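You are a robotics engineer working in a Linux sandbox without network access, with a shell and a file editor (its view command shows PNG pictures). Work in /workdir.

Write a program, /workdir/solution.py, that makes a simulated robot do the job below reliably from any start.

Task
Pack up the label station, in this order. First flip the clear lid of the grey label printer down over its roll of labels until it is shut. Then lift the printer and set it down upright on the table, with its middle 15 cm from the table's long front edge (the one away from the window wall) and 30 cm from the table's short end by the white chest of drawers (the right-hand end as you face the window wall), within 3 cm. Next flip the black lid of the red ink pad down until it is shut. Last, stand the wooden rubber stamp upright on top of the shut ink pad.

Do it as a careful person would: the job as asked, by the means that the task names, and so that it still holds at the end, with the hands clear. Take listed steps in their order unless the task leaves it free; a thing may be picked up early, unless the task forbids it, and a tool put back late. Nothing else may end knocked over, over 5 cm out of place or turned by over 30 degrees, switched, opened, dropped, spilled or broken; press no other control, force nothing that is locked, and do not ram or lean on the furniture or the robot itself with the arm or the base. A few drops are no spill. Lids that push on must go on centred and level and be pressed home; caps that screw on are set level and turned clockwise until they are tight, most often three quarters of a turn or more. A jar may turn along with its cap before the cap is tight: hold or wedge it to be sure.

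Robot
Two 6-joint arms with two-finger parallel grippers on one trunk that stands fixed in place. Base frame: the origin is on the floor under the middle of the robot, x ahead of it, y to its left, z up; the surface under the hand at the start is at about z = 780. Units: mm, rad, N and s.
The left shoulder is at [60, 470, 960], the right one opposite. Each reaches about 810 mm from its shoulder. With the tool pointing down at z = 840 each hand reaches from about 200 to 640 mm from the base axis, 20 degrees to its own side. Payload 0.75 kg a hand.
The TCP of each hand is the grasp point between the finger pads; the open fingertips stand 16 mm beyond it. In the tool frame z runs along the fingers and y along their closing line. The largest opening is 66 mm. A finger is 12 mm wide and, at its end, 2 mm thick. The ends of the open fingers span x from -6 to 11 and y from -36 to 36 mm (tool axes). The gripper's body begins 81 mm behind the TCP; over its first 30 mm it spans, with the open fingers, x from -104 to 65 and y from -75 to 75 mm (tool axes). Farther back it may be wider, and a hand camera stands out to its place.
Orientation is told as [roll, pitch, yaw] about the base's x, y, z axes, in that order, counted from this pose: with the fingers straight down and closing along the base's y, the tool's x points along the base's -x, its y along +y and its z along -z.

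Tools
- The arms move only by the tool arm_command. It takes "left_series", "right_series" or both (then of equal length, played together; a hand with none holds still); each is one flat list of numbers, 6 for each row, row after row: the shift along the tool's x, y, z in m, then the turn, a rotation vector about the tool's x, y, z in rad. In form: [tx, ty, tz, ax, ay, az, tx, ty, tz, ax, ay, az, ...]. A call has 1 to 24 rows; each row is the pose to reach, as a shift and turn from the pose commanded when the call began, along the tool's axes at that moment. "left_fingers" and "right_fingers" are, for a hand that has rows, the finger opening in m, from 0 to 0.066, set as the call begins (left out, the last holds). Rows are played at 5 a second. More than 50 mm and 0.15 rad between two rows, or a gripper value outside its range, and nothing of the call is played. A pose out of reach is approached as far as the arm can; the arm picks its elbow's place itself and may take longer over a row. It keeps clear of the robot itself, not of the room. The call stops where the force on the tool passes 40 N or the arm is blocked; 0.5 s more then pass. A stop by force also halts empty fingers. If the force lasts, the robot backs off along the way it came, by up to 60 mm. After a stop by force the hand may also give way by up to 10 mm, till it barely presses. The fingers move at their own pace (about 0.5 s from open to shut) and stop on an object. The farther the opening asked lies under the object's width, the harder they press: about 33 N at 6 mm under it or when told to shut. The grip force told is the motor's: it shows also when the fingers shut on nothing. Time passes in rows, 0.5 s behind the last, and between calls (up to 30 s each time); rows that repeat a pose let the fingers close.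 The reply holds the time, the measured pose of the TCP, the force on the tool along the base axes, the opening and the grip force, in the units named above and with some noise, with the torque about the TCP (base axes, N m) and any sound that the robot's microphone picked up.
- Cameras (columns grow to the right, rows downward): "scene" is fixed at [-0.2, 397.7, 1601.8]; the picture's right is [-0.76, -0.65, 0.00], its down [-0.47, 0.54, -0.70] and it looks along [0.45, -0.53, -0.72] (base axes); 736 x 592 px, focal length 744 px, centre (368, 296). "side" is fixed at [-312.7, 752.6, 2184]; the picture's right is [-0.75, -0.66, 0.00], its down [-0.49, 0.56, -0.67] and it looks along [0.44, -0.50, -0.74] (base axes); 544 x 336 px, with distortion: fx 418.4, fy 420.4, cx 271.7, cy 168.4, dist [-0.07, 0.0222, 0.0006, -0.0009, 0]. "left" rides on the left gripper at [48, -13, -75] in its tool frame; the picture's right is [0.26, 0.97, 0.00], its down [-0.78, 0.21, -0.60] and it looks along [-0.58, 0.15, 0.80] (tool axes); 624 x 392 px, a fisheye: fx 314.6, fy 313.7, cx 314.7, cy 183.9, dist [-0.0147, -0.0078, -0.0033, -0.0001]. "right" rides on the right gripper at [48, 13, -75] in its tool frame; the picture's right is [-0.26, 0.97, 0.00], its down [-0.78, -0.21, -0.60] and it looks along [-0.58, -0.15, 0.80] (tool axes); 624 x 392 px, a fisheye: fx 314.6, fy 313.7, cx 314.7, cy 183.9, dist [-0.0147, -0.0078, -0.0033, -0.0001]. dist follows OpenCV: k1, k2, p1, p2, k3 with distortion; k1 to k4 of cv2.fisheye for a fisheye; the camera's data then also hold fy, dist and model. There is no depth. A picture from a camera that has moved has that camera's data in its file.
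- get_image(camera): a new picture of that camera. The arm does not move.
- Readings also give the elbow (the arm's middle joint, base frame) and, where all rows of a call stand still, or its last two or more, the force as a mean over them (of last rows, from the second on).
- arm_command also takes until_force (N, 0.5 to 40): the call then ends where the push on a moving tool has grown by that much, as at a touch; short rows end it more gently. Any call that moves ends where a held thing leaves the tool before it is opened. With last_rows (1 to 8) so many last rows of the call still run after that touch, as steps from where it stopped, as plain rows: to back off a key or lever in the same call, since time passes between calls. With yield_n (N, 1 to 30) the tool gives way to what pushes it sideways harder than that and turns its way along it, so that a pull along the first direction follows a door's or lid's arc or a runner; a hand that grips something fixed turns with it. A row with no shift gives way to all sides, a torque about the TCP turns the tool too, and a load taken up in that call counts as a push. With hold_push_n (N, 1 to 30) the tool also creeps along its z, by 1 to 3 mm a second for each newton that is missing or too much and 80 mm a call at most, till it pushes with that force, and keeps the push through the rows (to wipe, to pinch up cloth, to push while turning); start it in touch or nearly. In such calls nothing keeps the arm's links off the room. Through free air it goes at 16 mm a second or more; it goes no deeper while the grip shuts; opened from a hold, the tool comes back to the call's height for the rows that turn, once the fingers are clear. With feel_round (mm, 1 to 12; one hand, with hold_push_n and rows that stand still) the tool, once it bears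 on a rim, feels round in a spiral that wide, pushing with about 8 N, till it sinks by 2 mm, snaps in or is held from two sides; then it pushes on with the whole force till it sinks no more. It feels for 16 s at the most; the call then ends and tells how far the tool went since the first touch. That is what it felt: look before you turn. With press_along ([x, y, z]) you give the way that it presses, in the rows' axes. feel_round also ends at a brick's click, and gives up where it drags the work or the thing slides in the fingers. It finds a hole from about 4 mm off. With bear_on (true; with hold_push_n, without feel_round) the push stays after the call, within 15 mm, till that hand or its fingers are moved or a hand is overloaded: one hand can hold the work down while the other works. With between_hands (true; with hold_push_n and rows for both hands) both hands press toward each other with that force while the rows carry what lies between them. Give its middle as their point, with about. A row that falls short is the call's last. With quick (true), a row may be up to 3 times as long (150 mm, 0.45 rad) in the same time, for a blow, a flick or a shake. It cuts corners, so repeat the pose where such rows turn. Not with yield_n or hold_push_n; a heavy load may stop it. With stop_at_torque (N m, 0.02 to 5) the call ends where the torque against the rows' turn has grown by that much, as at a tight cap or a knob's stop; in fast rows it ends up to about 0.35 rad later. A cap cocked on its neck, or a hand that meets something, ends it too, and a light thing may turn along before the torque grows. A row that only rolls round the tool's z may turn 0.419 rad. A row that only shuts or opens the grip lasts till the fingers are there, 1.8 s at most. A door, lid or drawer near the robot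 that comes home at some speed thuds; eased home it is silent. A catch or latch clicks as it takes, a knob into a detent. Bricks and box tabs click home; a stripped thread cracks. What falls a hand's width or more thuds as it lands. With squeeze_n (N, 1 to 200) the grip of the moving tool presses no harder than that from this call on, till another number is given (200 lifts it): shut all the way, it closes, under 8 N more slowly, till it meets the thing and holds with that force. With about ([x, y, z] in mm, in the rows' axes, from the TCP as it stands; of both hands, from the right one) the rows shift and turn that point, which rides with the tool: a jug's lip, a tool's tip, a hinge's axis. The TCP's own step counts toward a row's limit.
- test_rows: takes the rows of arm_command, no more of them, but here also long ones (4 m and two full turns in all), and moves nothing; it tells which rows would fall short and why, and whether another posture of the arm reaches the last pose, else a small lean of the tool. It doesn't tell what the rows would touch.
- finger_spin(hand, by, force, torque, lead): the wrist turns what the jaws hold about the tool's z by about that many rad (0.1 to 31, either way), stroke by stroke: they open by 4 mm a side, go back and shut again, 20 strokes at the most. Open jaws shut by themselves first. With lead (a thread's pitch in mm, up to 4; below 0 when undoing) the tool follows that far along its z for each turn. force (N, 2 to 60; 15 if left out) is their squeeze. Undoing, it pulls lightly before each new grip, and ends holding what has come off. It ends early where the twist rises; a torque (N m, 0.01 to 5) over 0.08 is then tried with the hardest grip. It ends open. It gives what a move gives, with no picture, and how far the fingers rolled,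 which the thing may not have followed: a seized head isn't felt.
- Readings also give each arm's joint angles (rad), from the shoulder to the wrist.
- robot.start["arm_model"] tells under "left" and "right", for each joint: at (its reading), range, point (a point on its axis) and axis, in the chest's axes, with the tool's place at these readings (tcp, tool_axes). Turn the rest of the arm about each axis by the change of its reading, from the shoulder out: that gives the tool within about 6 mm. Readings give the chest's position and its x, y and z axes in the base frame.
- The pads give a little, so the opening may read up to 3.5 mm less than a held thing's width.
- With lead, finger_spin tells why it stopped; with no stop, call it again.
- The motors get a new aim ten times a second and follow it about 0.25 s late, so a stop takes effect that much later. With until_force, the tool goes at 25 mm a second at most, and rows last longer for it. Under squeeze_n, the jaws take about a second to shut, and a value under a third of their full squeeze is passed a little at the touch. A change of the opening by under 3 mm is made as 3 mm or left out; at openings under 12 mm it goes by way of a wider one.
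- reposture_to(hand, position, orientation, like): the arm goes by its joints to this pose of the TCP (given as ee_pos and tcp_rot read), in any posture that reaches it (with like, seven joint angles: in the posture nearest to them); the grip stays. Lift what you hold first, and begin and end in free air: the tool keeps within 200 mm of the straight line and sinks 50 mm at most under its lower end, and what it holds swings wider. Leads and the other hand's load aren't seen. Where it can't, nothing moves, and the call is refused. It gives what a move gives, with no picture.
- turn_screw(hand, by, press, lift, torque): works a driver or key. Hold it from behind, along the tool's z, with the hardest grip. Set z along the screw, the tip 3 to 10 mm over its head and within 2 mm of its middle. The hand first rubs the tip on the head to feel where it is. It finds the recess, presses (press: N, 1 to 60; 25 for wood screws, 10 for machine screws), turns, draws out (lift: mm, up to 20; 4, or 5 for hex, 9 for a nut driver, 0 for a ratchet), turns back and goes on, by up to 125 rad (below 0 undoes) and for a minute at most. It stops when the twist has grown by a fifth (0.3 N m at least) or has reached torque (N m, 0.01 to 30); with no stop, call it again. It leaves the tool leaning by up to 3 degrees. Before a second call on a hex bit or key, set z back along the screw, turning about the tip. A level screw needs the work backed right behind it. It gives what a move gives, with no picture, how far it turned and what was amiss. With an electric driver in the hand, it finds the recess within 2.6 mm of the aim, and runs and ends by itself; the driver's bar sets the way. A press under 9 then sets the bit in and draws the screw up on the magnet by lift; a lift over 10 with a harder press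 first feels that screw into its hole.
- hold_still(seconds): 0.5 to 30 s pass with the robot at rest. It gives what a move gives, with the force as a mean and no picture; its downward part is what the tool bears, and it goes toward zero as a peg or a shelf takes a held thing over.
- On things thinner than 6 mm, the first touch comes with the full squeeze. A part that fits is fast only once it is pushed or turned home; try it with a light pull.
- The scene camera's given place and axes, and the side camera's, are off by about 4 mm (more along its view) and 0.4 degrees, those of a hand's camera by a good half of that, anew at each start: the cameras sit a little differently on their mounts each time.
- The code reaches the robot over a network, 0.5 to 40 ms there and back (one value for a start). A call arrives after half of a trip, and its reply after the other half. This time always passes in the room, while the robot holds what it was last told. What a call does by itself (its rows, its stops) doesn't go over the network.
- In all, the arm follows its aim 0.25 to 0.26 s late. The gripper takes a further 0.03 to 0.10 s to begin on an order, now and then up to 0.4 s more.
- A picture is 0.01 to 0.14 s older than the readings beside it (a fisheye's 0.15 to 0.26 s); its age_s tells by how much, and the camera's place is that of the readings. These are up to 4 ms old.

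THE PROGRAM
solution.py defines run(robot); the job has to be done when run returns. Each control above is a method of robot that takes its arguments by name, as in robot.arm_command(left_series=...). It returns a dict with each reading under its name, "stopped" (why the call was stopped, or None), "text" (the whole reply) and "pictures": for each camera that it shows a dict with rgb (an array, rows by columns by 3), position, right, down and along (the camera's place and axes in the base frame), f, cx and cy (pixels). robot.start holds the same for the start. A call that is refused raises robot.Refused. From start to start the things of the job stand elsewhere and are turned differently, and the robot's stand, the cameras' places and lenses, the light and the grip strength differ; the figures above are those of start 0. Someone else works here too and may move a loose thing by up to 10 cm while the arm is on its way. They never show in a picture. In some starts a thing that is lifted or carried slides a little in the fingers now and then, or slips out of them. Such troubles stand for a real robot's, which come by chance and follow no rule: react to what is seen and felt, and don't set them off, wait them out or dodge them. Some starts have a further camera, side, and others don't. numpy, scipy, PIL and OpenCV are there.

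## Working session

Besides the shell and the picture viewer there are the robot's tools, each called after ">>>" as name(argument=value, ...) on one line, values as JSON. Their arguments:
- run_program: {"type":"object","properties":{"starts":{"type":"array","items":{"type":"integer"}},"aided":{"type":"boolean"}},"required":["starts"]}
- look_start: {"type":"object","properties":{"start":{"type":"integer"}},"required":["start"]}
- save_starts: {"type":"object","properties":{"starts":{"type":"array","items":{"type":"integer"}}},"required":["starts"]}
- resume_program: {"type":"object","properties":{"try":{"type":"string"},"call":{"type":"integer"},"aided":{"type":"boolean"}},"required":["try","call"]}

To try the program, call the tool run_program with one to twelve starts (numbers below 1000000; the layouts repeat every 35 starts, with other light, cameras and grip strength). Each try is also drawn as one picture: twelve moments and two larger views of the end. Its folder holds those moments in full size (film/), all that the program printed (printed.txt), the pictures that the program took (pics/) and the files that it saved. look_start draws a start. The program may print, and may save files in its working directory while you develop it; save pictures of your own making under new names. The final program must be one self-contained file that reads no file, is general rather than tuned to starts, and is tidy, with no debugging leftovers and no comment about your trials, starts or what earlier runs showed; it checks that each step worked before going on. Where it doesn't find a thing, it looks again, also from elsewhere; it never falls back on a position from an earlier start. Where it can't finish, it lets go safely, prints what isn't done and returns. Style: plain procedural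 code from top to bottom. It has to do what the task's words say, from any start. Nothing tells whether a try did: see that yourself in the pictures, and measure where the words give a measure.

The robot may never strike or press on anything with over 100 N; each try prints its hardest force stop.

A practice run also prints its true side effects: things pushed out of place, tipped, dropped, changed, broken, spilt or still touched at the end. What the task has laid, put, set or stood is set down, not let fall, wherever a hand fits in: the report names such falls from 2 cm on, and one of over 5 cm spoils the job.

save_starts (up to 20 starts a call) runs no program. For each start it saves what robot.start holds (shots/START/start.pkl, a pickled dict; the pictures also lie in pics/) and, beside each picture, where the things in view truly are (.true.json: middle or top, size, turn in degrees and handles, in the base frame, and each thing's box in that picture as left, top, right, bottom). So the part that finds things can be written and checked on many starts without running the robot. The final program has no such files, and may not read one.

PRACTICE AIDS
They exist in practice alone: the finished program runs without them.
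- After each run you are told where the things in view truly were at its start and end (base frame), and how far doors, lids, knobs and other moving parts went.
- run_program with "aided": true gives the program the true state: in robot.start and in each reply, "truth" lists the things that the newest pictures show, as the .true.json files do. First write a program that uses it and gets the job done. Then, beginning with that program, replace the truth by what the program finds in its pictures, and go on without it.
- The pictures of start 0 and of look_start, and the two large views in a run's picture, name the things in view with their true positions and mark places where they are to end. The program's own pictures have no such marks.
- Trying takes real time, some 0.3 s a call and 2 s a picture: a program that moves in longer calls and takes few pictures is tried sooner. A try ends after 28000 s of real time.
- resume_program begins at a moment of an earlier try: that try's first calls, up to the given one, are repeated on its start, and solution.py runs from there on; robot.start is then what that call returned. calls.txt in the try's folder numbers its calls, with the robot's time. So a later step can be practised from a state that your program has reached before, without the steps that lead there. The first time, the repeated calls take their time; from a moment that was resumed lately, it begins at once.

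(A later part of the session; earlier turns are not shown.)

```bash
cd /workdir; ls; cat b.sh; wc -l arm.py see.py look.py table.py printer.py pad.py main.py dbg.py; cat arm.py
```

```text
an.py
an2.py
an3.py
arm.py
b.sh
cal1.py
cal2.py
cal3.py
carry.py
crop.py
ctl.py
dbg.py
dev.py
e1.py
e10.py
e11.py
e12.py
e13.py
e2.py
e3.py
e4.py
e5.py
e6.py
e7.py
e8.py
e9.py
ev1.py
ev2.py
ev3.py
fm.py
fm2.py
fm3.py
kin.py
lay.py
lid.py
look.py
main.py
mk.sh
mk2.sh
mont.py
o.sh
old
oo.sh
pad.py
pics
plot.py
pm.py
pm2.py
printer.py
runs
see.py
shots
solution.py
start0
t1.py
t10.py
t11.py
t2.py
t3.py
t4.py
t5.py
t6.py
t7.py
t8.py
t9.py
tab.py
table.py
v
vt.py
./mk2.sh see.py look.py table.py printer.py pad.py ${1:-main.py} && python3 -c "import solution"
  274 arm.py
  227 see.py
  123 look.py
   50 table.py
  127 printer.py
   88 pad.py
   23 main.py
   46 dbg.py
  958 total
import numpy as np
import cv2
from scipy.spatial.transform import Rotation

HANDS = ('left', 'right')
TABLE_Z = 780.0
UP = np.array([0.0, 0.0, 1.0])
LEVEL = np.array([1.0, 1.0, 0.0])
STATE = {}


class Unfinished(Exception):
    """A step cannot be completed."""


# ---------------------------------------------------------------- geometry
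# A pose or frame is a pair (point, axes) in the base frame; a hand's point is between its fingertips.

def turn(vector):
    return Rotation.from_rotvec(vector).as_matrix()


def turn_between(a, b):
    return Rotation.from_matrix(b @ a.T).as_rotvec()


def yaw_turn(degrees):
    return turn([0, 0, np.radians(degrees)])


def azimuth(v):
    return np.degrees(np.arctan2(v[1], v[0]))


def heading(frame):
    return azimuth(frame[1][:, 0])


def unit(v):
    return v / np.linalg.norm(v)


def apart(a, b):
    """The level distance between two points."""
    return np.linalg.norm((a - b)[:2])


def at(frame, *point):
    return frame[0] + frame[1] @ np.array(point, float)


def at_height(point, height):
    return np.array([point[0], point[1], TABLE_Z + height])


def aim(az, pitch):
    """Tool axes with the fingers toward az, pitched down by so many degrees, and closing level."""
    ahead, y, _ = yaw_turn(az).T
    z = ahead * np.cos(np.radians(pitch)) - UP * np.sin(np.radians(pitch))
    return np.c_[np.cross(y, z), y, z]


def between(a, b, step, swing=0.13):
    """Poses from a (left out) to b, at most step mm and swing rad apart."""
    w = turn_between(a[1], b[1])
    n = max(1, int(np.ceil(max(np.linalg.norm(b[0] - a[0]) / step, np.linalg.norm(w) / swing))))
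    return [(a[0] + (b[0] - a[0]) * k / n, turn(w * k / n) @ a[1]) for k in range(1, n + 1)]


# ---------------------------------------------------------------- arm kinematics

JOINTS = [0, 1, 3, 4, 5, 6]
TOOL_DOWN = np.diag([-1.0, 1.0, -1.0])
TIP = 16.0
WRIST = 216.0
STIFFNESS = np.array([150.0, 140.0, 240.0, 75.0, 80.0, 60.0])
ZERO_DOUBT = np.radians([1.4, 0.5, 0.5, 2.5, 2.5, 3.5])


def forward(hand, q):
    """Fingertip point, tool axes, Jacobian at the fingertips and a point on each joint's axis."""
    m = STATE['model'][hand]
    R, t = np.eye(3), STATE['chest']
    points, axes = [], []
    for i, angle in zip(JOINTS, q):
        a, p = unit(np.array(m['axis'][i])), np.array(m['point'][i])
        points.append(R @ p + t)
        axes.append(R @ a)
        step = turn(a * (angle - m['at'][i]))
        t = t + R @ (p - step @ p)
        R = R @ step
    u, _, vt = np.linalg.svd(R @ np.array(m['tool_axes']).T)
    tool = u @ vt
    tip = R @ np.array(m['tcp']) + t + TIP * tool[:, 2]
    points, axes = np.array(points), np.array(axes)
    return tip, tool, np.vstack([np.cross(axes, tip - points).T / 1000, axes.T]), points


def inverse(hand, tip, tool, q):
    """The joint angles near q that come closest to a pose."""
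    low, high = np.array(STATE['model'][hand]['range'])[JOINTS].T
    weight = np.array([1, 1, 1, 0.3, 0.3, 0.3])
    for _ in range(80):
        p, R, J, _ = forward(hand, q)
        miss = np.r_[(tip - p) / 1000, turn_between(R, tool)] * weight
        if np.abs(miss).max() < 2e-5:
            break
        J = J * weight[:, None]
        d = np.linalg.solve(J.T @ J + 1e-5 * np.eye(6), J.T @ miss)
        q = np.clip(q + d * min(1, 0.2 / np.abs(d).max()), low, high)
    return q


def shoulder(hand):
    return np.array(STATE['model'][hand]['point'][1]) + STATE['chest']


def stretch(hand, tip, tool):
    """Distance from the shoulder to the wrist."""
    return np.linalg.norm(tip - WRIST * tool[:, 2] - shoulder(hand))


def outward(hand, point):
    return azimuth(point - shoulder(hand))


def steepest(hand, tip, az, most=88, least=35, limit=540):
    """The steepest pitch toward az that reaches a point without stretching the arm too far."""
    return next((p for p in range(most, least, -1) if stretch(hand, tip, aim(az, p)) < limit), least)


# ---------------------------------------------------------------- moving the soft arms

def note(reply):
    """Keep the readings and the sounds of a reply."""
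    if 'time' in reply:
        STATE['reading'] = reply
    STATE['heard'] += ' '.join(line for line in reply.get('text', '').split('\n') if line.startswith('heard'))
    dev_reply(reply)  # DEV
    return reply


def read_joints(hand):
    return np.array(STATE['reading'][hand + '_joint angles'])[JOINTS]


def read_pose(hand):
    r = STATE['reading']
    tool = Rotation.from_euler('xyz', r[hand + '_tcp_rot']).as_matrix() @ TOOL_DOWN
    return np.array(r[hand + '_ee_pos']) + TIP * tool[:, 2], tool


def joints(hand):
    """The joint angles, corrected for what the hand's camera has shown of their zeros."""
    return read_joints(hand) + STATE[hand]['zero']


def measured(hand):
    return forward(hand, joints(hand))[:2]


def planned(hand):
    return forward(hand, STATE[hand]['q'])[:2]


def shortfall(hand):
    return planned(hand)[0] - measured(hand)[0]


def opening(hand):
    return STATE['reading'][hand + '_grip_width']


def restart_plan(hand):
    STATE[hand].update(command=read_pose(hand), q=joints(hand), way=np.zeros(6), load=np.zeros(3), trim=np.zeros(6))


def play(hand, rows, fingers):
    """Send commanded fingertip poses; returns why they were stopped, if they were."""
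    for first in range(0, len(rows), 24):
        p, R = STATE[hand]['command']
        tcp = p - TIP * R[:, 2]
        call = {hand + '_series': [float(v) for t, T in rows[first:first + 24] for v in np.r_[
            R.T @ (t - TIP * T[:, 2] - tcp) / 1000, Rotation.from_matrix(R.T @ T).as_rotvec()]]}
        if fingers is not None:
            call[hand + '_fingers'] = fingers / 1000
        reply = note(STATE['robot'].arm_command(**call))
        if reply['stopped'] or 'out of reach' in reply['text']:
            restart_plan(hand)
            return reply['stopped'] or 'out of reach'
        STATE[hand]['command'] = rows[first:first + 24][-1]
    return None


def command_for(hand, q, way):
    """The pose to command so that the joints come to rest at q despite sag, load and friction."""
    arm = STATE[hand]
    _, tool, J, points = forward(hand, q)
    lever = apart(points[4] + 100 * tool[:, 2], points[0])
    sag = np.array([0, 5.8e-5 * lever - 0.005, 0.0058, 0, 0, 0]) + J[:3].T @ arm['load'] / STIFFNESS
    friction = np.array([0.001, 3.7e-5 * lever, 0.0072, 0.002, 0.003, 0.003])
    return forward(hand, q - arm['zero'] - sag + friction * way - arm['trim'])[:2]


def by_turns(hand, before, q, way):
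    """Commands that drive shoulder and elbow one after the other, the rising one first.
    Near full stretch their friction together would read as a force that stops the arm."""
    rising, sinking = (1, 2) if way[1] < 0 else (2, 1)
    stages = np.linspace(before, q, 2 + int(abs(q[1] - before[1]) / 0.014))
    rise, sink = way.copy(), way.copy()
    rise[sinking], sink[rising] = -0.4, 0.4
    commands = []
    for a, b in zip(stages, stages[1:]):
        commands += [command_for(hand, np.where(np.arange(6) == sinking, a, b), rise)] * 2
        commands += [command_for(hand, b, sink)] * 2
    return commands


def move(hand, poses, step=40, push=0.0, fingers=None, hold=0):
    """Take the fingertips through poses, at step mm a row. push is the upward force expected on the hand."""
    arm = STATE[hand]
    line = [planned(hand)]
    for pose in poses:
        line += between(line[-1], pose, step)
    rows = [arm['command']]
    for pose, load in zip(line[1:], np.linspace(arm['load'], push * UP, len(line))[1:]):
        before, q = arm['q'], inverse(hand, *pose, arm['q'])
        way = np.clip(arm['way'] + (q - before) / 0.001, -1, 1)
        arm.update(q=q, way=way, load=load)
        strained = way[1] * way[2] < -0.5 and stretch(hand, *pose) > 568
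        for command in by_turns(hand, before, q, way) if strained else [command_for(hand, q, way)]:
            rows += between(rows[-1], command, 45, 0.145)
    return play(hand, rows[1:] + rows[-1:] * hold, fingers)


def settle(hand, pose, step=20, push=0.0, fingers=None, within=1.5):
    """Move to a pose and take out what the soft joints leave of the way."""
    stopped = move(hand, [pose], step, push, fingers, hold=1)
    for _ in range(3):
        if stopped or np.linalg.norm(shortfall(hand)) < within:
            break
        _, tool, J, _ = forward(hand, joints(hand))
        J = J * np.array([1, 1, 1, 0.15, 0.15, 0.15])[:, None]
        miss = np.r_[shortfall(hand) / 1000, 0.15 * turn_between(tool, planned(hand)[1])]
        STATE[hand]['trim'] -= 0.8 * np.linalg.solve(J.T @ J + 1e-4 * np.eye(6), J.T @ miss)
        stopped = move(hand, [pose], push=push, hold=1)
    return stopped


def set_fingers(hand, width):
    move(hand, [planned(hand)], push=STATE[hand]['load'][2], fingers=width, hold=4)


def travel(hand, tip, tool, fingers=None):
    """Go up, across above everything that stands on the work area and down to a pose, and come to rest there."""
    STATE[hand]['trim'] = np.zeros(6)
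    for _ in range(3):
        here, held = planned(hand)
        top = STATE['clear height'] if apart(here, tip) > 60 else 0
        path = [(at_height(p, max(p[2] - TABLE_Z, top)), R) for p, R in ((here, held), (tip, tool))]
        if not move(hand, path + [(tip, tool)], fingers=fingers, hold=2):
            return
    raise Unfinished(f'the {hand} arm is stopped on its way')


def begin(robot):
    STATE.update(robot=robot, reading=robot.start, heard='')
    STATE.update(model=robot.start.get('arm_model') or pickle.loads(MODEL), chest=np.array([0, 0, 960.0]))  # DEV
    STATE['fixed cameras'] = [camera for camera in ('scene', 'side') if camera in robot.start['pictures']]
    STATE['clear height'] = 220
    dev_reply(robot.start)  # DEV
    for hand in HANDS:
        STATE[hand] = {'zero': np.zeros(6), 'doubt': np.diag(ZERO_DOUBT ** 2), 'mount': np.zeros(3), 'mount fit': 0.2}
        restart_plan(hand)
```

```bash
cd /workdir; cat see.py look.py
```

```text
# ---------------------------------------------------------------- seeing

PATCH = 160


def box(x, y, z):
    return np.array([[a, b, c] for a in x for b in y for c in z], float)


def rings(middle, *radii_and_heights):
    return np.array([[middle[0] + r * np.cos(a), middle[1] + r * np.sin(a), z]
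                     for r, z in radii_and_heights for a in np.arange(16) * np.pi / 8])


def pad_model(lid_angle):
    lid = (box((-54, 54), (-35.5, 37), (9.5, 15.5)) - PAD_HINGE) @ turn([-np.radians(lid_angle), 0, 0]).T + PAD_HINGE
    parts = [('black', box((-54, 54), (-34, 34), (1, 8))), ('red', box((-50, 50), (-31, 31), (11,))), ('black', lid)]
    if lid_angle == 0:
        return dict(name='shut ink pad', parts=parts[::2], mark=('black', (0, 0, 15), 30), reach=105, lean=2.5,
                    around=[('not black', box((-72, 72), (-52, 52), (0, 15)))])
    return dict(name='open ink pad', parts=parts, mark=('red', (0, 0, 11), 20), reach=125, lean=1.5, around=[])


# A model lists convex coloured parts in the thing's own frame, whose origin is on the table;
# its mark is the colour, place and size of the spot by which it is first picked out.
PAD_HINGE = np.array([0.0, 37.0, 8.0])
PRINTER = dict(name='label printer', mark=('green', (-48, -40, 80), 8), reach=85, lean=1.5, around=[], parts=[
    ('navy', box((-25.5, -10), (-24, 23.5), (76,))),
    ('green', rings((-48, -40), (10.5, 76), (10.5, 80.5))),
    ('red', box((-58.5, -36.5), (33.5, 46.5), (76, 83.5))),
    ('green', box((-20, -0.5), (-56, -35.5), (76, 86))),
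    ('green', box((-22, -17), (-56, -35.5), (76, 100)))])
STAMP = dict(name='rubber stamp', mark=('orange', (0, 0, 35), 12), reach=75, lean=2.5,
             around=[('not orange', rings((0, 0), (42, 0), (42, 18), (24, 80)))], parts=[
    ('orange', box((-31, 31), (-14, 14), (4, 15))),
    ('orange', rings((0, 0), (8, 15), (6.5, 37.5))),
    ('orange', rings((0, 0), (6.5, 37.5), (14, 55), (15.5, 62), (13.5, 70), (6, 76), (1, 78)))])
OPEN_PAD, SHUT_PAD = pad_model(100), pad_model(0)
PAD_HEIGHT = 15.0
STAMP_ON_PAD = dict(STAMP, name='stamp on the ink pad', mark=('orange', (0, 0, 35 + PAD_HEIGHT), 12),
                    around=[('black', rings((0, 0), (34, PAD_HEIGHT)))],
                    parts=[(colour, corners + PAD_HEIGHT * UP) for colour, corners in STAMP['parts']])


def pixels(picture, points):
    """Where points of the base frame show in a picture."""
    d = (points - picture['position']) @ np.array([picture['right'], picture['down'], picture['along']]).T
    flat = d[..., :2] / np.maximum(d[..., 2:], 1e-3)
    r = np.linalg.norm(flat, axis=-1, keepdims=True) + 1e-9
    k = picture.get('dist')
    if picture.get('model') == 'fisheye':
        a = np.arctan(r)
        flat = flat * a / r * np.polyval(np.r_[k[::-1], 1], a * a)
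    elif k is not None:
        flat = flat * np.polyval([k[4], k[1], k[0], 1], np.minimum(r * r, 2))
    return flat * [picture['f'], picture.get('fy', picture['f'])] + [picture['cx'], picture['cy']]


def sample(layer, where):
    where = np.clip(where, -10, 2000).astype(np.float32)
    return cv2.remap(layer, where[..., 0], where[..., 1], cv2.INTER_LINEAR)


def plane(xs, ys, z):
    return np.stack(np.broadcast_arrays(xs[:, None], ys[None, :], z), axis=-1)


def unhidden(picture, camera):
    """Ones where the picture is not covered by the robot's own arms or fingers."""
    mask = np.ones(picture['rgb'].shape[:2], np.float32)
    if camera in HANDS:
        mask[:] = np.hypot(*(np.indices(mask.shape) - np.array([picture['cy'], picture['cx']])[:, None, None])) < 315
        for outline in FINGER_OUTLINES:
            outline = np.array(outline)
            cv2.fillPoly(mask, [outline if camera == 'right' else outline * [-1, 1] + [629, 0]], 0)
    return mask


FINGER_OUTLINES = ([(218, 130), (236, 165), (206, 392), (0, 392), (0, 235), (90, 215)],
                   [(402, 84), (500, 98), (624, 132), (624, 392), (505, 392), (404, 125)])


def ramp(value, middle, width):
    return np.clip((value - middle) / width, -1, 1)


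def read_colours(picture, camera):
    """Adds maps from -1 to 1 of how much each pixel has each colour, judged against the wood near it."""
    R, G, B = np.log(cv2.GaussianBlur(picture['rgb'].astype(np.float32), (0, 0), 0.7) + 6).transpose(2, 0, 1)
    tone = np.stack([R - G, R - B, (R + G + B) / 3], axis=-1)
    free = unhidden(picture, camera)
    table = pixels(picture, plane(np.arange(300, 620, 4.), np.arange(-520, 520, 4.), TABLE_Z))
    spots = sample(tone, table)[sample(free, table) > 0.99]
    spots = spots[(np.abs(spots[:, 0] - 0.05) < 0.2) & (np.abs(spots[:, 1] - 0.25) < 0.4) & (spots[:, 2] > 3.5)]
    if len(spots) < 50:
        return None
    usual = near = np.median(spots[spots[:, 1] >= np.percentile(spots[:, 1], 30)], axis=0)
    wide = lambda layer: cv2.blur(cv2.blur(layer, (61, 61)), (61, 61))
    for _ in range(2):
        redder, warmer, lighter = (tone - near).transpose(2, 0, 1)
        black = np.clip(-warmer / 0.28, -0.5, 1) - lighter / 0.8 - 1.1
        wood = (free * (black < -0.2) * (np.abs(redder) < 0.11) * (np.abs(warmer + 0.05) < 0.23)).astype(np.float32)
        near = (wide(tone * wood[..., None]) + 0.02 * usual) / (wide(wood)[..., None] + 0.02)
    redder, warmer, lighter = (tone - near).transpose(2, 0, 1)
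    black = np.clip(-warmer / 0.28, -0.5, 1) - lighter / 0.8 - 1.1
    red = ramp(redder, 0.5, 0.15)
    colours = {
        'red': red,
        'green': ramp(G - np.maximum(R, B), 0.15, 0.1),
        'orange': np.minimum.reduce([ramp(redder + warmer, 0.27, 0.12), ramp(warmer - redder, 0, 0.06), -red]),
        'black': np.minimum.reduce([ramp(black, 0, 0.3), ramp(warmer - redder, -0.48, 0.08), -red]),
        'navy': np.minimum.reduce([ramp(black, 0.4, 0.4), -ramp(redder, 0.1, 0.1), -ramp(G - B, 0.15, 0.1)]),
        'wood': 2 * wood - 1}
    colours['not black'] = -colours['black']
    colours['not orange'] = -colours['orange']
    return dict(picture, camera=camera, free=free, tone=tone,
                colours={c: (m * free).astype(np.float32) for c, m in colours.items()})


def close_up(picture, middle, reach):
    """The colour maps around a point, resampled as a plain pinhole camera would show them."""
    along = middle - picture['position']
    right = unit(np.cross(picture['down'], along))
    axes = np.array([right, unit(np.cross(along, right)), unit(along)])
    f = PATCH / 2 * np.linalg.norm(along) / reach
    grid = (np.arange(PATCH) - PATCH / 2) / f
    where = pixels(picture, picture['position'] + plane(grid, grid, 1.0).swapaxes(0, 1) @ axes)
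    layers = np.stack([np.zeros((PATCH, PATCH))] + [sample(m, where) for m in picture['colours'].values()], axis=-1)
    return dict(position=picture['position'], axes=axes, f=f, layers=layers.astype(np.float32).ravel(), where=where,
                labels={c: k for k, c in enumerate(picture['colours'], 1)}, first=np.arange(PATCH ** 2) * layers.shape[-1])


def draw(patch, parts, frame):
    labels = np.zeros((PATCH, PATCH), np.uint8)
    to_camera, origin = patch['axes'] @ frame[1], patch['axes'] @ (frame[0] - patch['position'])
    for colour, corners in parts:
        d = corners @ to_camera.T + origin
        flat = (d[:, :2] / np.maximum(d[:, 2:], 10) * patch['f'] + PATCH / 2) * 16
        cv2.fillConvexPoly(labels, cv2.convexHull(flat.astype(np.int32)), patch['labels'][colour], shift=4)
    return labels.ravel()


def match(patch, parts, frame):
    return float(patch['layers'][patch['first'] + draw(patch, parts, frame)].sum())


def climb(score, start, steps, rounds=14, seed=0):
    """Search around start for the highest score, with a cloud of trials that shrinks onto the best."""
    rng = np.random.default_rng(seed)
    mean, spread = np.array(start, float), np.diag(np.array(steps, float) ** 2)
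    for _ in range(rounds):
        trials = rng.multivariate_normal(mean, spread, 8 * len(mean) + 6)
        best = trials[np.argsort([-score(t) for t in trials])[:len(mean) + 2]]
        spread = 0.55 * spread + 0.45 * (best - mean).T @ (best - mean) / len(best) * 0.8
        mean = best.mean(axis=0)
    return mean, score(mean)


def frame_of(place):
    return np.array([place[0], place[1], TABLE_Z]), yaw_turn(place[2])


def middle_of(model):
    return np.mean([corners.mean(axis=0) for _, corners in model['parts']], axis=0)


def candidates(picture, model, near):
    """The points of the work area that look most like the model's mark."""
    colour, point, size = model['mark']
    spots = plane(np.arange(170, 680, 3.0), np.arange(-480, 560, 3.0), TABLE_Z + point[2])
    seen = np.maximum(sample(picture['colours'][colour], pixels(picture, spots)), 0)
    spot = cv2.GaussianBlur(seen, (0, 0), size / 3) - cv2.GaussianBlur(seen, (0, 0), size * 0.6)
    peaks = (spot == cv2.dilate(spot, np.ones((7, 7)))) & (spot > 0.02)
    if near is not None:
        peaks &= np.linalg.norm((spots - near[0] - near[1] @ point)[..., :2], axis=-1) < 140
    return spots[peaks][np.argsort(-spot[peaks])[:5]]


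def quality(patch, model, frame):
    """Mean agreement of a model's colours with the picture; hidden parts count as none."""
    parts = model['around'] + model['parts']
    labels = draw(patch, parts, frame)
    values = patch['layers'][patch['first'] + labels]
    shares = [(values[labels == k].sum(), (labels == k).sum()) for k in {patch['labels'][c] for c, _ in parts}]
    weights = np.sqrt([n for _, n in shares])
    return float(sum(v / max(n, 1) * w for (v, n), w in zip(shares, weights)) / max(weights.sum(), 1))


def find(picture, model, near=None):
    """The best place (x, y, yaw) for a model on the table, and how well it fits there."""
    parts, mark = model['parts'], np.array(model['mark'][1], float)
    trials = []
    for spot in candidates(picture, model, near):
        patch = close_up(picture, spot, model['reach'] + 50)
        size = 0.8 * model['mark'][2]
        for yaw in range(-180, 180, 15):
            around = [np.r_[(spot - yaw_turn(yaw) @ (mark + [0, shift, 0]))[:2], yaw] for shift in (-size, 0, size)]
            trials.append(max(((quality(patch, model, frame_of(p)), p, patch) for p in around), key=lambda t: t[0]))
    found = []
    for _, place, patch in sorted(trials, key=lambda t: -t[0])[:5]:
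        place, _ = climb(lambda p: match(patch, parts, frame_of(p)), place, (6, 6, 6), 9)
        found.append((quality(patch, model, frame_of(place)), place))
    fit, place = max(found, key=lambda t: t[0], default=(-1, None))
    return place, fit


def refine(picture, model, place):
    """The model's frame as this camera sees it. A hand's camera is not quite where it is read,
    so for it the frame may also lean and stand off the table."""
    parts = model['parts']
    middle = middle_of(model)
    origin, axes = frame_of(place)
    centre = origin + axes @ middle
    ray = (centre - picture['position']) / (centre - picture['position'])[2]
    patch = close_up(picture, centre, model['reach'])
    free = 6 if picture['camera'] in HANDS else 3

    def frame(v):
        v = np.r_[v, 0, 0, 0]
        R = turn(np.radians([v[4], v[5], 0])) @ yaw_turn(place[2] + v[2])
        return centre + [v[0], v[1], 0] + v[3] * ray - R @ middle, R
    doubt = np.array([np.inf, np.inf, np.inf, 12, 3.5, 3.5])[:free]
    v, _ = climb(lambda v: match(patch, parts, frame(v)) - 5 * np.sum((v / doubt) ** 2),
                 np.zeros(free), (2, 2, 2, 6, 2.5, 2.5)[:free], 4 * free)
    return frame(v), quality(patch, model, frame(v))


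# ---------------------------------------------------------------- finding the things

PARKED = {'left': (np.array([330.0, 480.0, 1040.0]), aim(0, 82)),
          'right': (np.array([330.0, -440.0, 1040.0]), aim(0, 82))}
TOUR = {'left': ((330, 380), (480, 330), (330, 200), (480, 150), (400, 20)),
        'right': ((420, -140), (400, -10), (420, -290))}
FINGER_EDGES = np.array([[(12.6, 43, -20), (8.8, 33, 0), (-1.5, 33, 0), (-3.8, 33, -26)],
                         [(-6.6, -33, -26), (-1.3, -33, 0), (8.6, -33, 0), (13.7, -38, -20)]])


def park(hand):
    travel(hand, *PARKED[hand], fingers=66)


def learn_mount(hand, picture):
    """Where the open fingers show in a hand's picture tells how its camera is shifted on its mount."""
    edges = FINGER_EDGES if hand == 'right' else FINGER_EDGES[:, ::-1] * [1, -1, 1]
    tip, tool = measured(hand)
    points = tip + np.linspace(edges[:, :-1], edges[:, 1:], 12).reshape(12, -1, 3) @ tool.T
    along = np.diff(pixels(picture, points), axis=0)[1:]
    outside = along[..., ::-1] * [-1, 1] / np.linalg.norm(along, axis=-1, keepdims=True)
    light = np.log(cv2.GaussianBlur(picture['rgb'].astype(np.float32).mean(axis=2), (0, 0), 1.0) + 6)

    def contrast(shift, width):
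        where = pixels(picture, points[1:-1] - tool @ shift)
        step = sample(light, where + width * outside) - sample(light, where - width * outside)
        return np.clip(step, -0.3, 0.5).mean() - 0.0002 * shift @ shift
    shift, _ = climb(lambda s: contrast(s, 3), np.zeros(3), (2.5, 2, 2.5), 10)
    shift, fit = climb(lambda s: contrast(s, 1.2), shift, (0.6, 0.6, 0.6), 8)
    dprint('  mount', hand, fmt(shift, 4, 1), '%.2f' % fit)  # DEV
    if fit > STATE[hand]['mount fit']:
        STATE[hand].update({'mount': shift, 'mount fit': fit})


def take_picture(camera):
    picture = dict(note(STATE['robot'].get_image(camera=camera))['pictures'][camera])
    if camera in HANDS:
        (read_tip, read_tool), (tip, tool) = forward(camera, read_joints(camera))[:2], measured(camera)
        R = tool @ read_tool.T
        picture.update({k: R @ picture[k] for k in ('right', 'down', 'along')},
                       position=tip + R @ (picture['position'] - read_tip))
        if opening(camera) > 65:
            learn_mount(camera, picture)
        picture['position'] = picture['position'] + tool @ STATE[camera]['mount']
    return read_colours(picture, camera)


def learn_zeros(hand, picture, model, frame, yaw):
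    """Things stand flat on the table, so any lean or height that a hand's camera sees in them is
    an error in the zeros of its joints. Corrects the zeros and returns the frame as it then is."""
    arm, middle = STATE[hand], middle_of(model)
    tip, _, J, _ = forward(hand, joints(hand))
    centre = at(frame, *middle)
    shifts = lambda point: 1000 * J[:3] + np.cross(J[3:].T, point - tip).T
    H = np.vstack([J[3:], shifts(centre)[2]])
    error = np.r_[turn_between(frame[1], yaw_turn(heading(frame) if yaw is None else yaw)),
                  TABLE_Z + middle[2] - centre[2]]
    noise = np.r_[np.radians([model['lean'], model['lean'], 90 if yaw is None else 1.5]), 3.5]
    doubt = arm['doubt'] + np.diag(0.1 * ZERO_DOUBT) ** 2
    gain = doubt @ H.T @ np.linalg.inv(H @ doubt @ H.T + np.diag(noise ** 2))
    change = gain @ error
    arm.update(zero=arm['zero'] + change, q=arm['q'] + change, doubt=doubt - gain @ H @ doubt)
    centre, camera = (p + shifts(p) @ change for p in (centre, picture['position']))
    centre = camera + (centre - camera) * (TABLE_Z + middle[2] - camera[2]) / (centre - camera)[2]
    axes = yaw_turn(azimuth(turn(J[3:] @ change) @ frame[1][:, 0]))
    return centre - axes @ middle, axes


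def sight(camera, model, near=None, yaw=None):
    """The frame of a thing in a new picture, or None if it isn't clearly there.
    yaw is its heading as a fixed camera saw it, if that is how it was found."""
    picture = take_picture(camera)
    place, fit = find(picture, model, near) if picture else (None, -1)
    if fit < 0.15:
        dprint('  sight', camera, dev_name(model), 'none %.2f' % fit)  # DEV
        if picture: dev_log('none', picture)  # DEV
        return None
    frame, fit = refine(picture, model, place)
    dev_sight(camera, picture, model, frame, fit)  # DEV
    if fit < (0.4 if camera in HANDS else 0.25):
        return None
    if camera not in HANDS:
        return frame
    unmoved = yaw is not None and apart(frame[0], near[0]) < 45 and abs((heading(frame) - yaw + 180) % 360 - 180) < 12
    return learn_zeros(camera, picture, model, frame, yaw if unmoved else None)


def view_of(hand, point, back, height):
    """A pose a little short of a point, as seen from the shoulder, from which the hand's camera shows it."""
    az = outward(hand, point)
    tip = at_height(point - back * yaw_turn(az)[:, 0], height)
    return tip, aim(az, steepest(hand, tip, az, 84))


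def guesses(hand, model, last):
    """Places to try for a thing, each with its heading if a fixed camera saw it: where it last was, what the
    fixed cameras show, also with the arms out of their way, and what the hand sees on a tour over the table."""
    yield last, None
    for arms_aside in (False, True):
        if arms_aside:
            park('left')
            park('right')
        for camera in STATE['fixed cameras']:
            frame = sight(camera, model)
            yield frame, frame and heading(frame)
    for x, y in TOUR[hand]:
        travel(hand, *view_of(hand, np.array([x, y, TABLE_Z]), 110, 240), fingers=66)
        yield sight(hand, model), None


def look_at(hand, model, viewpoint, last=None):
    """Bring a hand's camera to a thing until it is seen where it is expected."""
    for frame, yaw in guesses(hand, model, last):
        for _ in range(4):
            if frame is None:
                break
            travel(hand, *viewpoint(frame), fingers=66)
            expected, frame, yaw = frame, sight(hand, model, frame, yaw), None
            if frame and apart(frame[0], expected[0]) < 12:
                return frame
    raise Unfinished(f'the {model["name"]} is not found')
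```

```bash
cd /workdir; cat table.py printer.py
```

```text
# ---------------------------------------------------------------- the table's corner

def edge_profile(picture, start, out, along):
    """For each mm from a spot on the table in a direction: how clearly a straight edge runs across there."""
    grid = plane(np.arange(-5, 345, 1.0), np.arange(-110, 130, 2.0), 0)
    where = pixels(picture, start + grid @ np.array([out, along, UP]))
    tone = cv2.blur(sample(picture['tone'], where) * [4, 2, 1], (13, 9))
    seen = cv2.erode(np.floor(sample(picture['free'], where)), np.ones((21, 13)))[5:-5]
    step = np.linalg.norm(tone[10:] - tone[:-10], axis=-1)
    RAW.append((step * seen).sum(axis=1) / np.maximum(seen.sum(axis=1), 1))  # DEV
    step = step / np.maximum(cv2.dilate(step, np.ones((21, 1))), 0.3)
    return (step * seen).sum(axis=1) / np.maximum(seen.sum(axis=1), 30)


def fit_corner(picture, start):
    """The frame of the table's front right corner, from the first edges outward of a spot on the table."""
    turns = [yaw_turn(yaw) for yaw in np.arange(-6, 6.1, 0.5)]
    edges = []
    for k in (0, 1):
        profiles = np.array([edge_profile(picture, start, -R[:, k], R[:, 1 - k]) for R in turns])
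        clear = profiles.max(axis=0) > 0.7
        if not clear.any():
            return None
        profiles[:, clear.argmax() + 18:] = 0
        edges.append(profiles)
    best = np.argmax(edges[0].max(axis=1) * edges[1].max(axis=1))
    DEVI[:] = best, edges[0][best].argmax(), edges[1][best].argmax()  # DEV
    return start - turns[best] @ [edges[0][best].argmax(), edges[1][best].argmax(), 0], turns[best]


def find_printer_goal():
    """Where the printer's frame belongs, once two looks at the table's corner agree on it."""
    goals = []
    for x, y, az in ((430, -350, -100), (405, -385, -104), (455, -330, -108), (385, -345, -96), (440, -410, -100)):
        travel('right', np.array([x, y, TABLE_Z + 240]), aim(az, 88), fingers=66)
        picture = take_picture('right')
        dev_log('corner' + '2' * bool(goals), picture)  # DEV
        corner = picture and fit_corner(picture, np.array([x + 10, y - 30, TABLE_Z]))
        if corner:
            goal = at(corner, FROM_FRONT_EDGE - PRINTER_MIDDLE, FROM_RIGHT_END, 0)
            dprint('  goal', fmt(goal), '%.1f' % heading(corner))  # DEV
            for earlier in goals:
                if apart(earlier, goal) < 12:
                    return (earlier + goal) / 2
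            goals.append(goal)
    raise Unfinished('the edges of the table are not found')
RAW = []; DEVI = []  # DEV
FROM_FRONT_EDGE, FROM_RIGHT_END, PRINTER_MIDDLE = 150.0, 300.0, 7.0


# ---------------------------------------------------------------- the printer
# Its frame has x running from the label tray to the hinge of the lid.

LID_HINGE = np.array([110.0, 0.0, 63.0])
PRINTER_WEIGHT = 8.5
TAB_PITCH = 79
LIFT = 42.0
MOST_ROLL = 21


def printer_view(frame, x, y, z, az=0):
    tip, az = at(frame, x, y, z), heading(frame) + az
    return tip, aim(az, steepest('right', tip, az, 84, 55, 548))


def sweep_pose(frame, x, y, z):
    """The fingers reach in from the printer's right, at an offset from the hinge."""
    tip, az = at(frame, *(LID_HINGE + [x, y, z])), heading(frame) + 68
    return tip, aim(az, steepest('right', tip, az, 42, 15, 535))


def flip_printer_lid(frame):
    """Sweep the lid forward from behind and press on it; tells if the latch was heard to take."""
    on_lid = lambda z: (at(frame, *(LID_HINGE + [-88, -35, z])), frame[1] @ aim(55, 52))
    arc = [sweep_pose(frame, 40 * np.sin(a) - 84 * np.cos(a), -42, 40 * np.cos(a) + 84 * np.sin(a) + 5)
           for a in np.radians([100, 85, 70, 55, 40, 25, 10])]
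    behind = [sweep_pose(frame, *p) for p in ((-20, -140, 115), (92, -115, 72), (92, -42, 72))]
    STATE['heard'] = ''
    if move('right', behind, fingers=0) or move('right', arc + [on_lid(52)], step=15):
        return False
    for z, push in ((42, 0), (38, 0), (36, 3), (36, 6), (36, 9), (36, 12), (36, 15)):
        if move('right', [on_lid(z)], step=6, push=push) or 'click' in STATE['heard']:
            break
    r1('click%d' % push, 'right', frame)  # DEV
    move('right', [on_lid(70)])
    return 'click' in STATE['heard']


def tab_pose(frame, x, z):
    return at(frame, x, 1, z), frame[1] @ aim(0, TAB_PITCH)


def pinch_tab(frame):
    """The printer is wider than the gripper opens; only the tab of its latched lid fits between the fingers."""
    settle('right', tab_pose(frame, -2, 106), 10, fingers=58)
    move('right', [tab_pose(frame, -2, 91)], 4, hold=1)
    r1('down', 'right', frame)  # DEV
    set_fingers('right', 52)
    move('right', [tab_pose(frame, -1.5, 85)], 2, hold=1)
    set_fingers('right', 0)
    r1('shut', 'right', frame)  # DEV
    return 45 < opening('right') < 52


def holding_pose(frame, shift, roll):
    """The hand's pose when the pinched printer is shifted and tipped about its left bottom edge."""
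    edge, R = at(frame, 0, 65, 0), turn(-np.radians(roll) * frame[1][:, 0])
    tip, tool = tab_pose(frame, -1.5, 85)
    return edge + shift + R @ (tip - edge), R @ tool


def least_roll(frame, shift, shoulder_angle):
    """How far the printer must tip to be shifted without the shoulder rising above an angle."""
    low, high = 0, 45
    for _ in range(12):
        roll = (low + high) / 2
        if inverse('right', *holding_pose(frame, shift, roll), STATE['right']['q'])[1] < shoulder_angle:
            low = roll
        else:
            high = roll
    return low


def carry_printer(frame, goal):
    """Lift the pinched printer, take it toward the goal and set it down; returns where it should then be.
    Far out the shoulder can hold this load but not raise it. There it stays put while the elbow lifts and
    the wrist swings the printer inward, maybe only a part of the way; it lands on an edge and is eased flat."""
    far = apart(frame[0], shoulder('right')) > 465
    shoulder_angle = STATE['right']['q'][1] if far else -np.inf
    roll = lambda shift: least_roll(frame, shift, shoulder_angle)
    leg = lambda a, b: [holding_pose(frame, s, roll(s)) for s in np.linspace(a, b, 2 + int(np.linalg.norm(b - a) / 8))[1:]]
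    way = next(w for w in np.linspace(goal - frame[0], 0 * UP, 21) if roll(w) < MOST_ROLL)
    over, down = way + (LIFT - roll(way)) * UP, way - 2 * UP
    STATE['right']['way'][1] = 0
    dprint('hop r %.0f way %s of %s roll %.0f' % (apart(frame[0], shoulder('right')), fmt(way), fmt(goal - frame[0]), roll(way)))  # DEV
    for poses, step, push in ((leg(0 * UP, 4 * UP), 1.5, -PRINTER_WEIGHT),
                              (leg(4 * UP, LIFT * UP), 4, -PRINTER_WEIGHT),
                              (leg(LIFT * UP, over), 8, -PRINTER_WEIGHT),
                              (leg(over, way + 6 * UP), 4, -PRINTER_WEIGHT),
                              (leg(way + 6 * UP, down), 1.5, 0),
                              ([holding_pose(frame, down, r) for r in np.r_[np.arange(roll(down), 0, -1.5), 0]], 4, 0)):
        if move('right', poses, step, push):
            break
        if step > 2: r1('leg', 'right', frame, True)  # DEV
    return frame[0] + way, frame[1]


def let_go_of_tab():
    set_fingers('right', 53.5)
    tip, tool = planned('right')
    move('right', [(at_height(tip, 118), tool)], 8)


def shut_printer_lid(frame=None):
    for _ in range(3):
        frame = look_at('right', PRINTER, lambda f: printer_view(f, -60, 0, 175), frame)
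        frame = look_at('right', PRINTER, lambda f: printer_view(f, -65, -55, 165, 55), frame)
        if flip_printer_lid(frame):
            STATE['clear height'] = 150
            return frame
    raise Unfinished("the printer's lid does not latch")


def move_printer(frame):
    goal = find_printer_goal()
    lifted = False
    for _ in range(10):
        frame = look_at('right', PRINTER, lambda f: tab_pose(f, -22, 125), frame)
        if lifted and apart(frame[0], goal) < 10:
            dprint('placed', fmt(frame[0] - goal))  # DEV
            return
        if pinch_tab(frame):
            frame, lifted = carry_printer(frame, goal), True
        let_go_of_tab()
    raise Unfinished('the printer does not get to its place')
```

```bash
cd /workdir; cat pad.py main.py dbg.py; cat oo.sh; cat vt.py
```

```text
# ---------------------------------------------------------------- the ink pad and the stamp
# The pad's frame has y running toward the hinge of its lid.

KNOB_HEIGHT = 62.0


def pad_view(frame):
    return view_of('left', frame[0], 35, 150)


def stamp_view(frame):
    return view_of('left', frame[0], 25, 135)


def flip_pad_lid(frame):
    """Come down behind the lid with shut fingers and push it over."""
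    path = [at(frame, 0, y, z) for y, z in ((86, 115), (86, 62), (30, 62), (15, 58), (0, 48), (-10, 35))]
    az = outward('left', frame[0])
    tool = aim(az, min(steepest('left', point, az) for point in path))
    travel('left', path[0], tool, fingers=0)
    move('left', [(point, tool) for point in path[1:]], step=10)
    r1('pushed', 'left', frame)  # DEV
    move('left', [(at_height(planned('left')[0], 115), tool)])


def shut_pad_lid():
    frame = None
    for _ in range(3):
        frame = look_at('left', OPEN_PAD, pad_view, frame)
        flip_pad_lid(frame)
        travel('left', *pad_view(frame), fingers=66)
        if not sight('left', OPEN_PAD, frame):
            return look_at('left', SHUT_PAD, pad_view, frame)
    raise Unfinished("the ink pad's lid does not shut")


def knob_pose(point, pitch, lift):
    """The hand's pose around the knob of a stamp that stands so many mm above a point on the table."""
    tool = aim(outward('left', point), pitch)
    return at_height(point, KNOB_HEIGHT + lift) + tool @ [-3.6, 0, 13], tool


def pinch_knob(point, pitch):
    settle('left', knob_pose(point, pitch, 40), fingers=66, within=3)
    settle('left', knob_pose(point, pitch, 0), 8, within=2)
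    set_fingers('left', 0)
    r1('knob', 'left', (point, np.eye(3)))  # DEV
    return 24 < opening('left') < 34


def carry_stamp(start, pad, pitch):
    """Take the pinched stamp low over the table to the pad and lower it onto the lid."""
    way = (pad[0] - start) * LEVEL
    near = start + way * max(0, 1 - 125 / np.linalg.norm(way))
    over = PAD_HEIGHT + 15
    path = [knob_pose(start, pitch, 14), knob_pose(near, pitch, 14), knob_pose(near, pitch, over), knob_pose(pad[0], pitch, over)]
    if move('left', path, step=12, hold=2):
        return False
    r1('over', 'left', pad); dev_log('held', take_picture('left'))  # DEV
    settle('left', knob_pose(pad[0], pitch, PAD_HEIGHT + 8), 4, within=2)
    move('left', [knob_pose(pad[0], pitch, PAD_HEIGHT - 5)], 2, hold=1)
    r1('set', 'left', pad)  # DEV
    return True


def let_go_of_knob():
    set_fingers('left', 66)
    tip, tool = planned('left')
    move('left', [(at_height(tip, 130), tool)], 12)


def stand_stamp_on_pad(pad):
    stamp = None
    for _ in range(5):
        stamp = look_at('left', STAMP, stamp_view, stamp)
        pitch = min(steepest('left', at_height(p, KNOB_HEIGHT + 15), outward('left', p)) for p in (stamp[0], pad[0]))
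        dprint('pitch', pitch)  # DEV
        placed = pinch_knob(stamp[0], pitch) and carry_stamp(stamp[0], pad, pitch)
        let_go_of_knob()
        if placed:
            travel('left', *pad_view(pad), fingers=66)
            seen = sight('left', STAMP_ON_PAD, pad)
            if seen and apart(seen[0], pad[0]) < 22:
                return
        pad = look_at('left', SHUT_PAD, pad_view, pad)
    raise Unfinished('the stamp does not get onto the ink pad')


# ---------------------------------------------------------------- the job

def run(robot):
    begin(robot)
    to_do = ["shut the printer's lid", 'put the printer in its place', "shut the ink pad's lid", 'stand the stamp on the ink pad']
    try:
        park('left')
        printer = shut_printer_lid()
        to_do.pop(0)
        move_printer(printer)
        to_do.pop(0)
        park('right')
        pad = shut_pad_lid()
        to_do.pop(0)
        stand_stamp_on_pad(pad)
        to_do.pop(0)
        park('left')
        print('The label station is packed up.')
    except (Unfinished, robot.Refused) as reason:
        print(f'Stopped because {reason}. Not done: {"; ".join(to_do)}.')
    dprint('END', to_do); dev_save()  # DEV
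import pickle, builtins
import numpy as np
np.set_printoptions(precision=1,suppress=True,linewidth=200)
def dprint(*a,**k):
    with open('out.txt','a') as f: builtins.print(*a,file=f,**k)
def fmt(v,w=4,p=0): return ' '.join('%*.*f'%(w,p,x) for x in v)
def dev_reply(r):
    for t in r.get('truth',[]): STATE.setdefault('T',{})[t['name']]=t
    if 'time' not in r or r is STATE['robot'].start: return
    extra=[l for l in r.get('text','').split('\n') if not l.startswith(('left_','right_','time','chest','left joints','right joints','truth','stops so far'))]
    if extra: dprint('  >>',[l[:110] for l in extra])
def snap(c='scene'):
    return note(STATE['robot'].get_image(camera=c))
def truth(n): return STATE['T'][n]
def lag(hand):
    q = read_joints(hand)
    return q - inverse(hand, *STATE[hand]['command'], q)
def pose_text():
    T={t['name']:t for t in snap().get('truth',[])}
    t=truth('label printer'); c=np.array(t['centre'])
    y=[T[n]['axis'] for n in ('printer lid','printer power switch') if n in T]
    x=-np.array(T['printer lid latch']['axis']) if 'printer lid latch' in T else None
    o=' P %s yaw %d tilt %d'%(fmt(c),t['yaw']+90,t['tilt'])
    if y and x is not None:
        y=np.array(y[0]); R=np.c_[x,y,np.cross(x,y)]
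        o+=' FL,FR,RL,RR '+fmt([(c+R@[a,b,-40])[2]-780 for a,b in((-81,65),(-81,-65),(109,65),(109,-65))],3)
    return o
LOG=[]
def dev_log(tag,picture):
    LOG.append(dict(tag=tag,hand=picture['camera'],pic={k:v for k,v in picture.items() if k not in('colours','tone','free')},truth=dict(STATE.get('T',{})),width={h:opening(h) for h in HANDS},zero={h:STATE[h]['zero'].copy() for h in HANDS},q={h:read_joints(h) for h in HANDS}))
def dev_save():
    pickle.dump(LOG,open('log.pkl','wb'))
def dev_name(model):
    return {'green':'label printer','orange':'rubber stamp'}.get(model['mark'][0],'ink pad')
def dev_sight(camera,picture,model,frame,fit):
    n=dev_name(model); t=STATE.get('T',{}).get(n)
    dev_log(n+' '+model['mark'][0],picture)
    o='  t%3.0f %-5s %-7s q%.2f at %s yaw %4.0f lean %.1f'%(STATE['reading']['time'],camera,n.split()[1],fit,fmt(frame[0]),azimuth(frame[1][:,0]),np.degrees(np.arccos(min(1,frame[1][2,2]))))
    if t: o+=' | true %s yaw %d tilt %d'%(fmt(t['centre'][:2]),t['yaw']+90*(n=='label printer'),t['tilt'])
    if camera in HANDS: o+=' zero '+fmt(np.degrees(STATE[camera]['zero']),4,1)
    dprint(o)
def r1(tag,h='right',frame=None,pic=False):
    tip=measured(h)[0]
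    if frame is not None: tip=frame[1].T@(tip-frame[0])
    r=STATE['reading']
    dprint('%-6s t%3.0f tip %s d%3.0f e%s F%s lag%s w%.1f g%.0f'%(tag,r['time'],fmt(tip),stretch(h,*measured(h)),fmt(-shortfall(h),3),fmt(r[h+'_ft_force'],3),fmt(1000*lag(h)[:3],3),r[h+'_grip_width'],r[h+'_gripper_force']),pose_text() if pic and 'T' in STATE else '')
#!/bin/bash
# oo.sh [run] [grep pattern]
n=$(ls -d runs/* | tail -1 | sed 's/runs.//; s/_.*//'); [ -n "$1" ] && [ "$1" != - ] && n=$(printf %03d $1)
for d in runs/${n}_*; do echo $d; grep -v "ik short" $d/out.txt | grep -E "${2:-.}" | cut -c1-${3:-170}; done
import pickle,glob,json,time
exec(open('dbg.py').read()); exec(open('arm.py').read()); exec(open('see.py').read())
from mont import *
from lay import truth as tr0
STATE.update(model=pickle.load(open('shots/0/start.pkl','rb'))['arm_model'],chest=np.array([0,0,960.]))
def logs(pat='031_*'):
    for d in sorted(p[:-8] for p in glob.glob('runs/'+pat+'/log.pkl')):
        for l in pickle.load(open(d+'/log.pkl','rb')):
            l['start']=int(d.split('start')[1]); yield l
def colour_view(p):
    c=p['colours']; o=np.full(p['rgb'].shape,128.)
    for k,col in (('wood',(200,190,150)),('black',(0,0,0)),('navy',(0,0,110)),('orange',(255,160,0)),('green',(0,255,0)),('red',(255,0,0))):
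        w=np.clip(c[k],0,1)[...,None]; o=o*(1-w)+w*np.array(col)
    o[p['free']<0.5]=p['rgb'][p['free']<0.5]*2.0+60
    return np.clip(o,0,255).astype(np.uint8)

def overlay(p,model,frame,size=320):
    parts=model['parts']; mid=np.mean([q.mean(0) for _,q in parts],0)
    pa=close_up(p,frame[0]+frame[1]@mid,model['reach'])
    w=cv2.resize(pa['where'].astype(np.float32),(size,size),interpolation=cv2.INTER_LINEAR)
    im=cv2.remap(p['rgb'],w[...,0],w[...,1],cv2.INTER_CUBIC); im=(255*(im/255.)**0.7).astype(np.uint8)
    for c,q in parts:
        if c.startswith('not'): continue
        d=(q@frame[1].T+frame[0]-pa['position'])@pa['axes'].T
        f=((d[:,:2]/d[:,2:]*pa['f']+PATCH/2+0.5)*size/PATCH-0.5)*16
        cv2.polylines(im,[cv2.convexHull(f.astype(np.int32))],True,(0,255,255),1,cv2.LINE_AA,4)
    return im
def wrap(a,m=360): return (a+m/2)%m-m/2
MODELS={'label printer':(lambda:PRINTER,90,360),'ink pad':(lambda:pad_model(100),0,360),'rubber stamp':(lambda:STAMP,0,180)}
```

```bash
cd /workdir; ./b.sh; cat mk2.sh
```

```text
#!/bin/bash
python3 - "$@" <<'P'
import pickle,sys
m=pickle.load(open('/workdir/shots/0/start.pkl','rb'))['arm_model']
s='MODEL=%r\n'%pickle.dumps(m)+open('/workdir/dbg.py').read()+open('/workdir/arm.py').read()
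for f in sys.argv[1:]: s+=open(f).read()
open('/workdir/solution.py','w').write(s)
P
```

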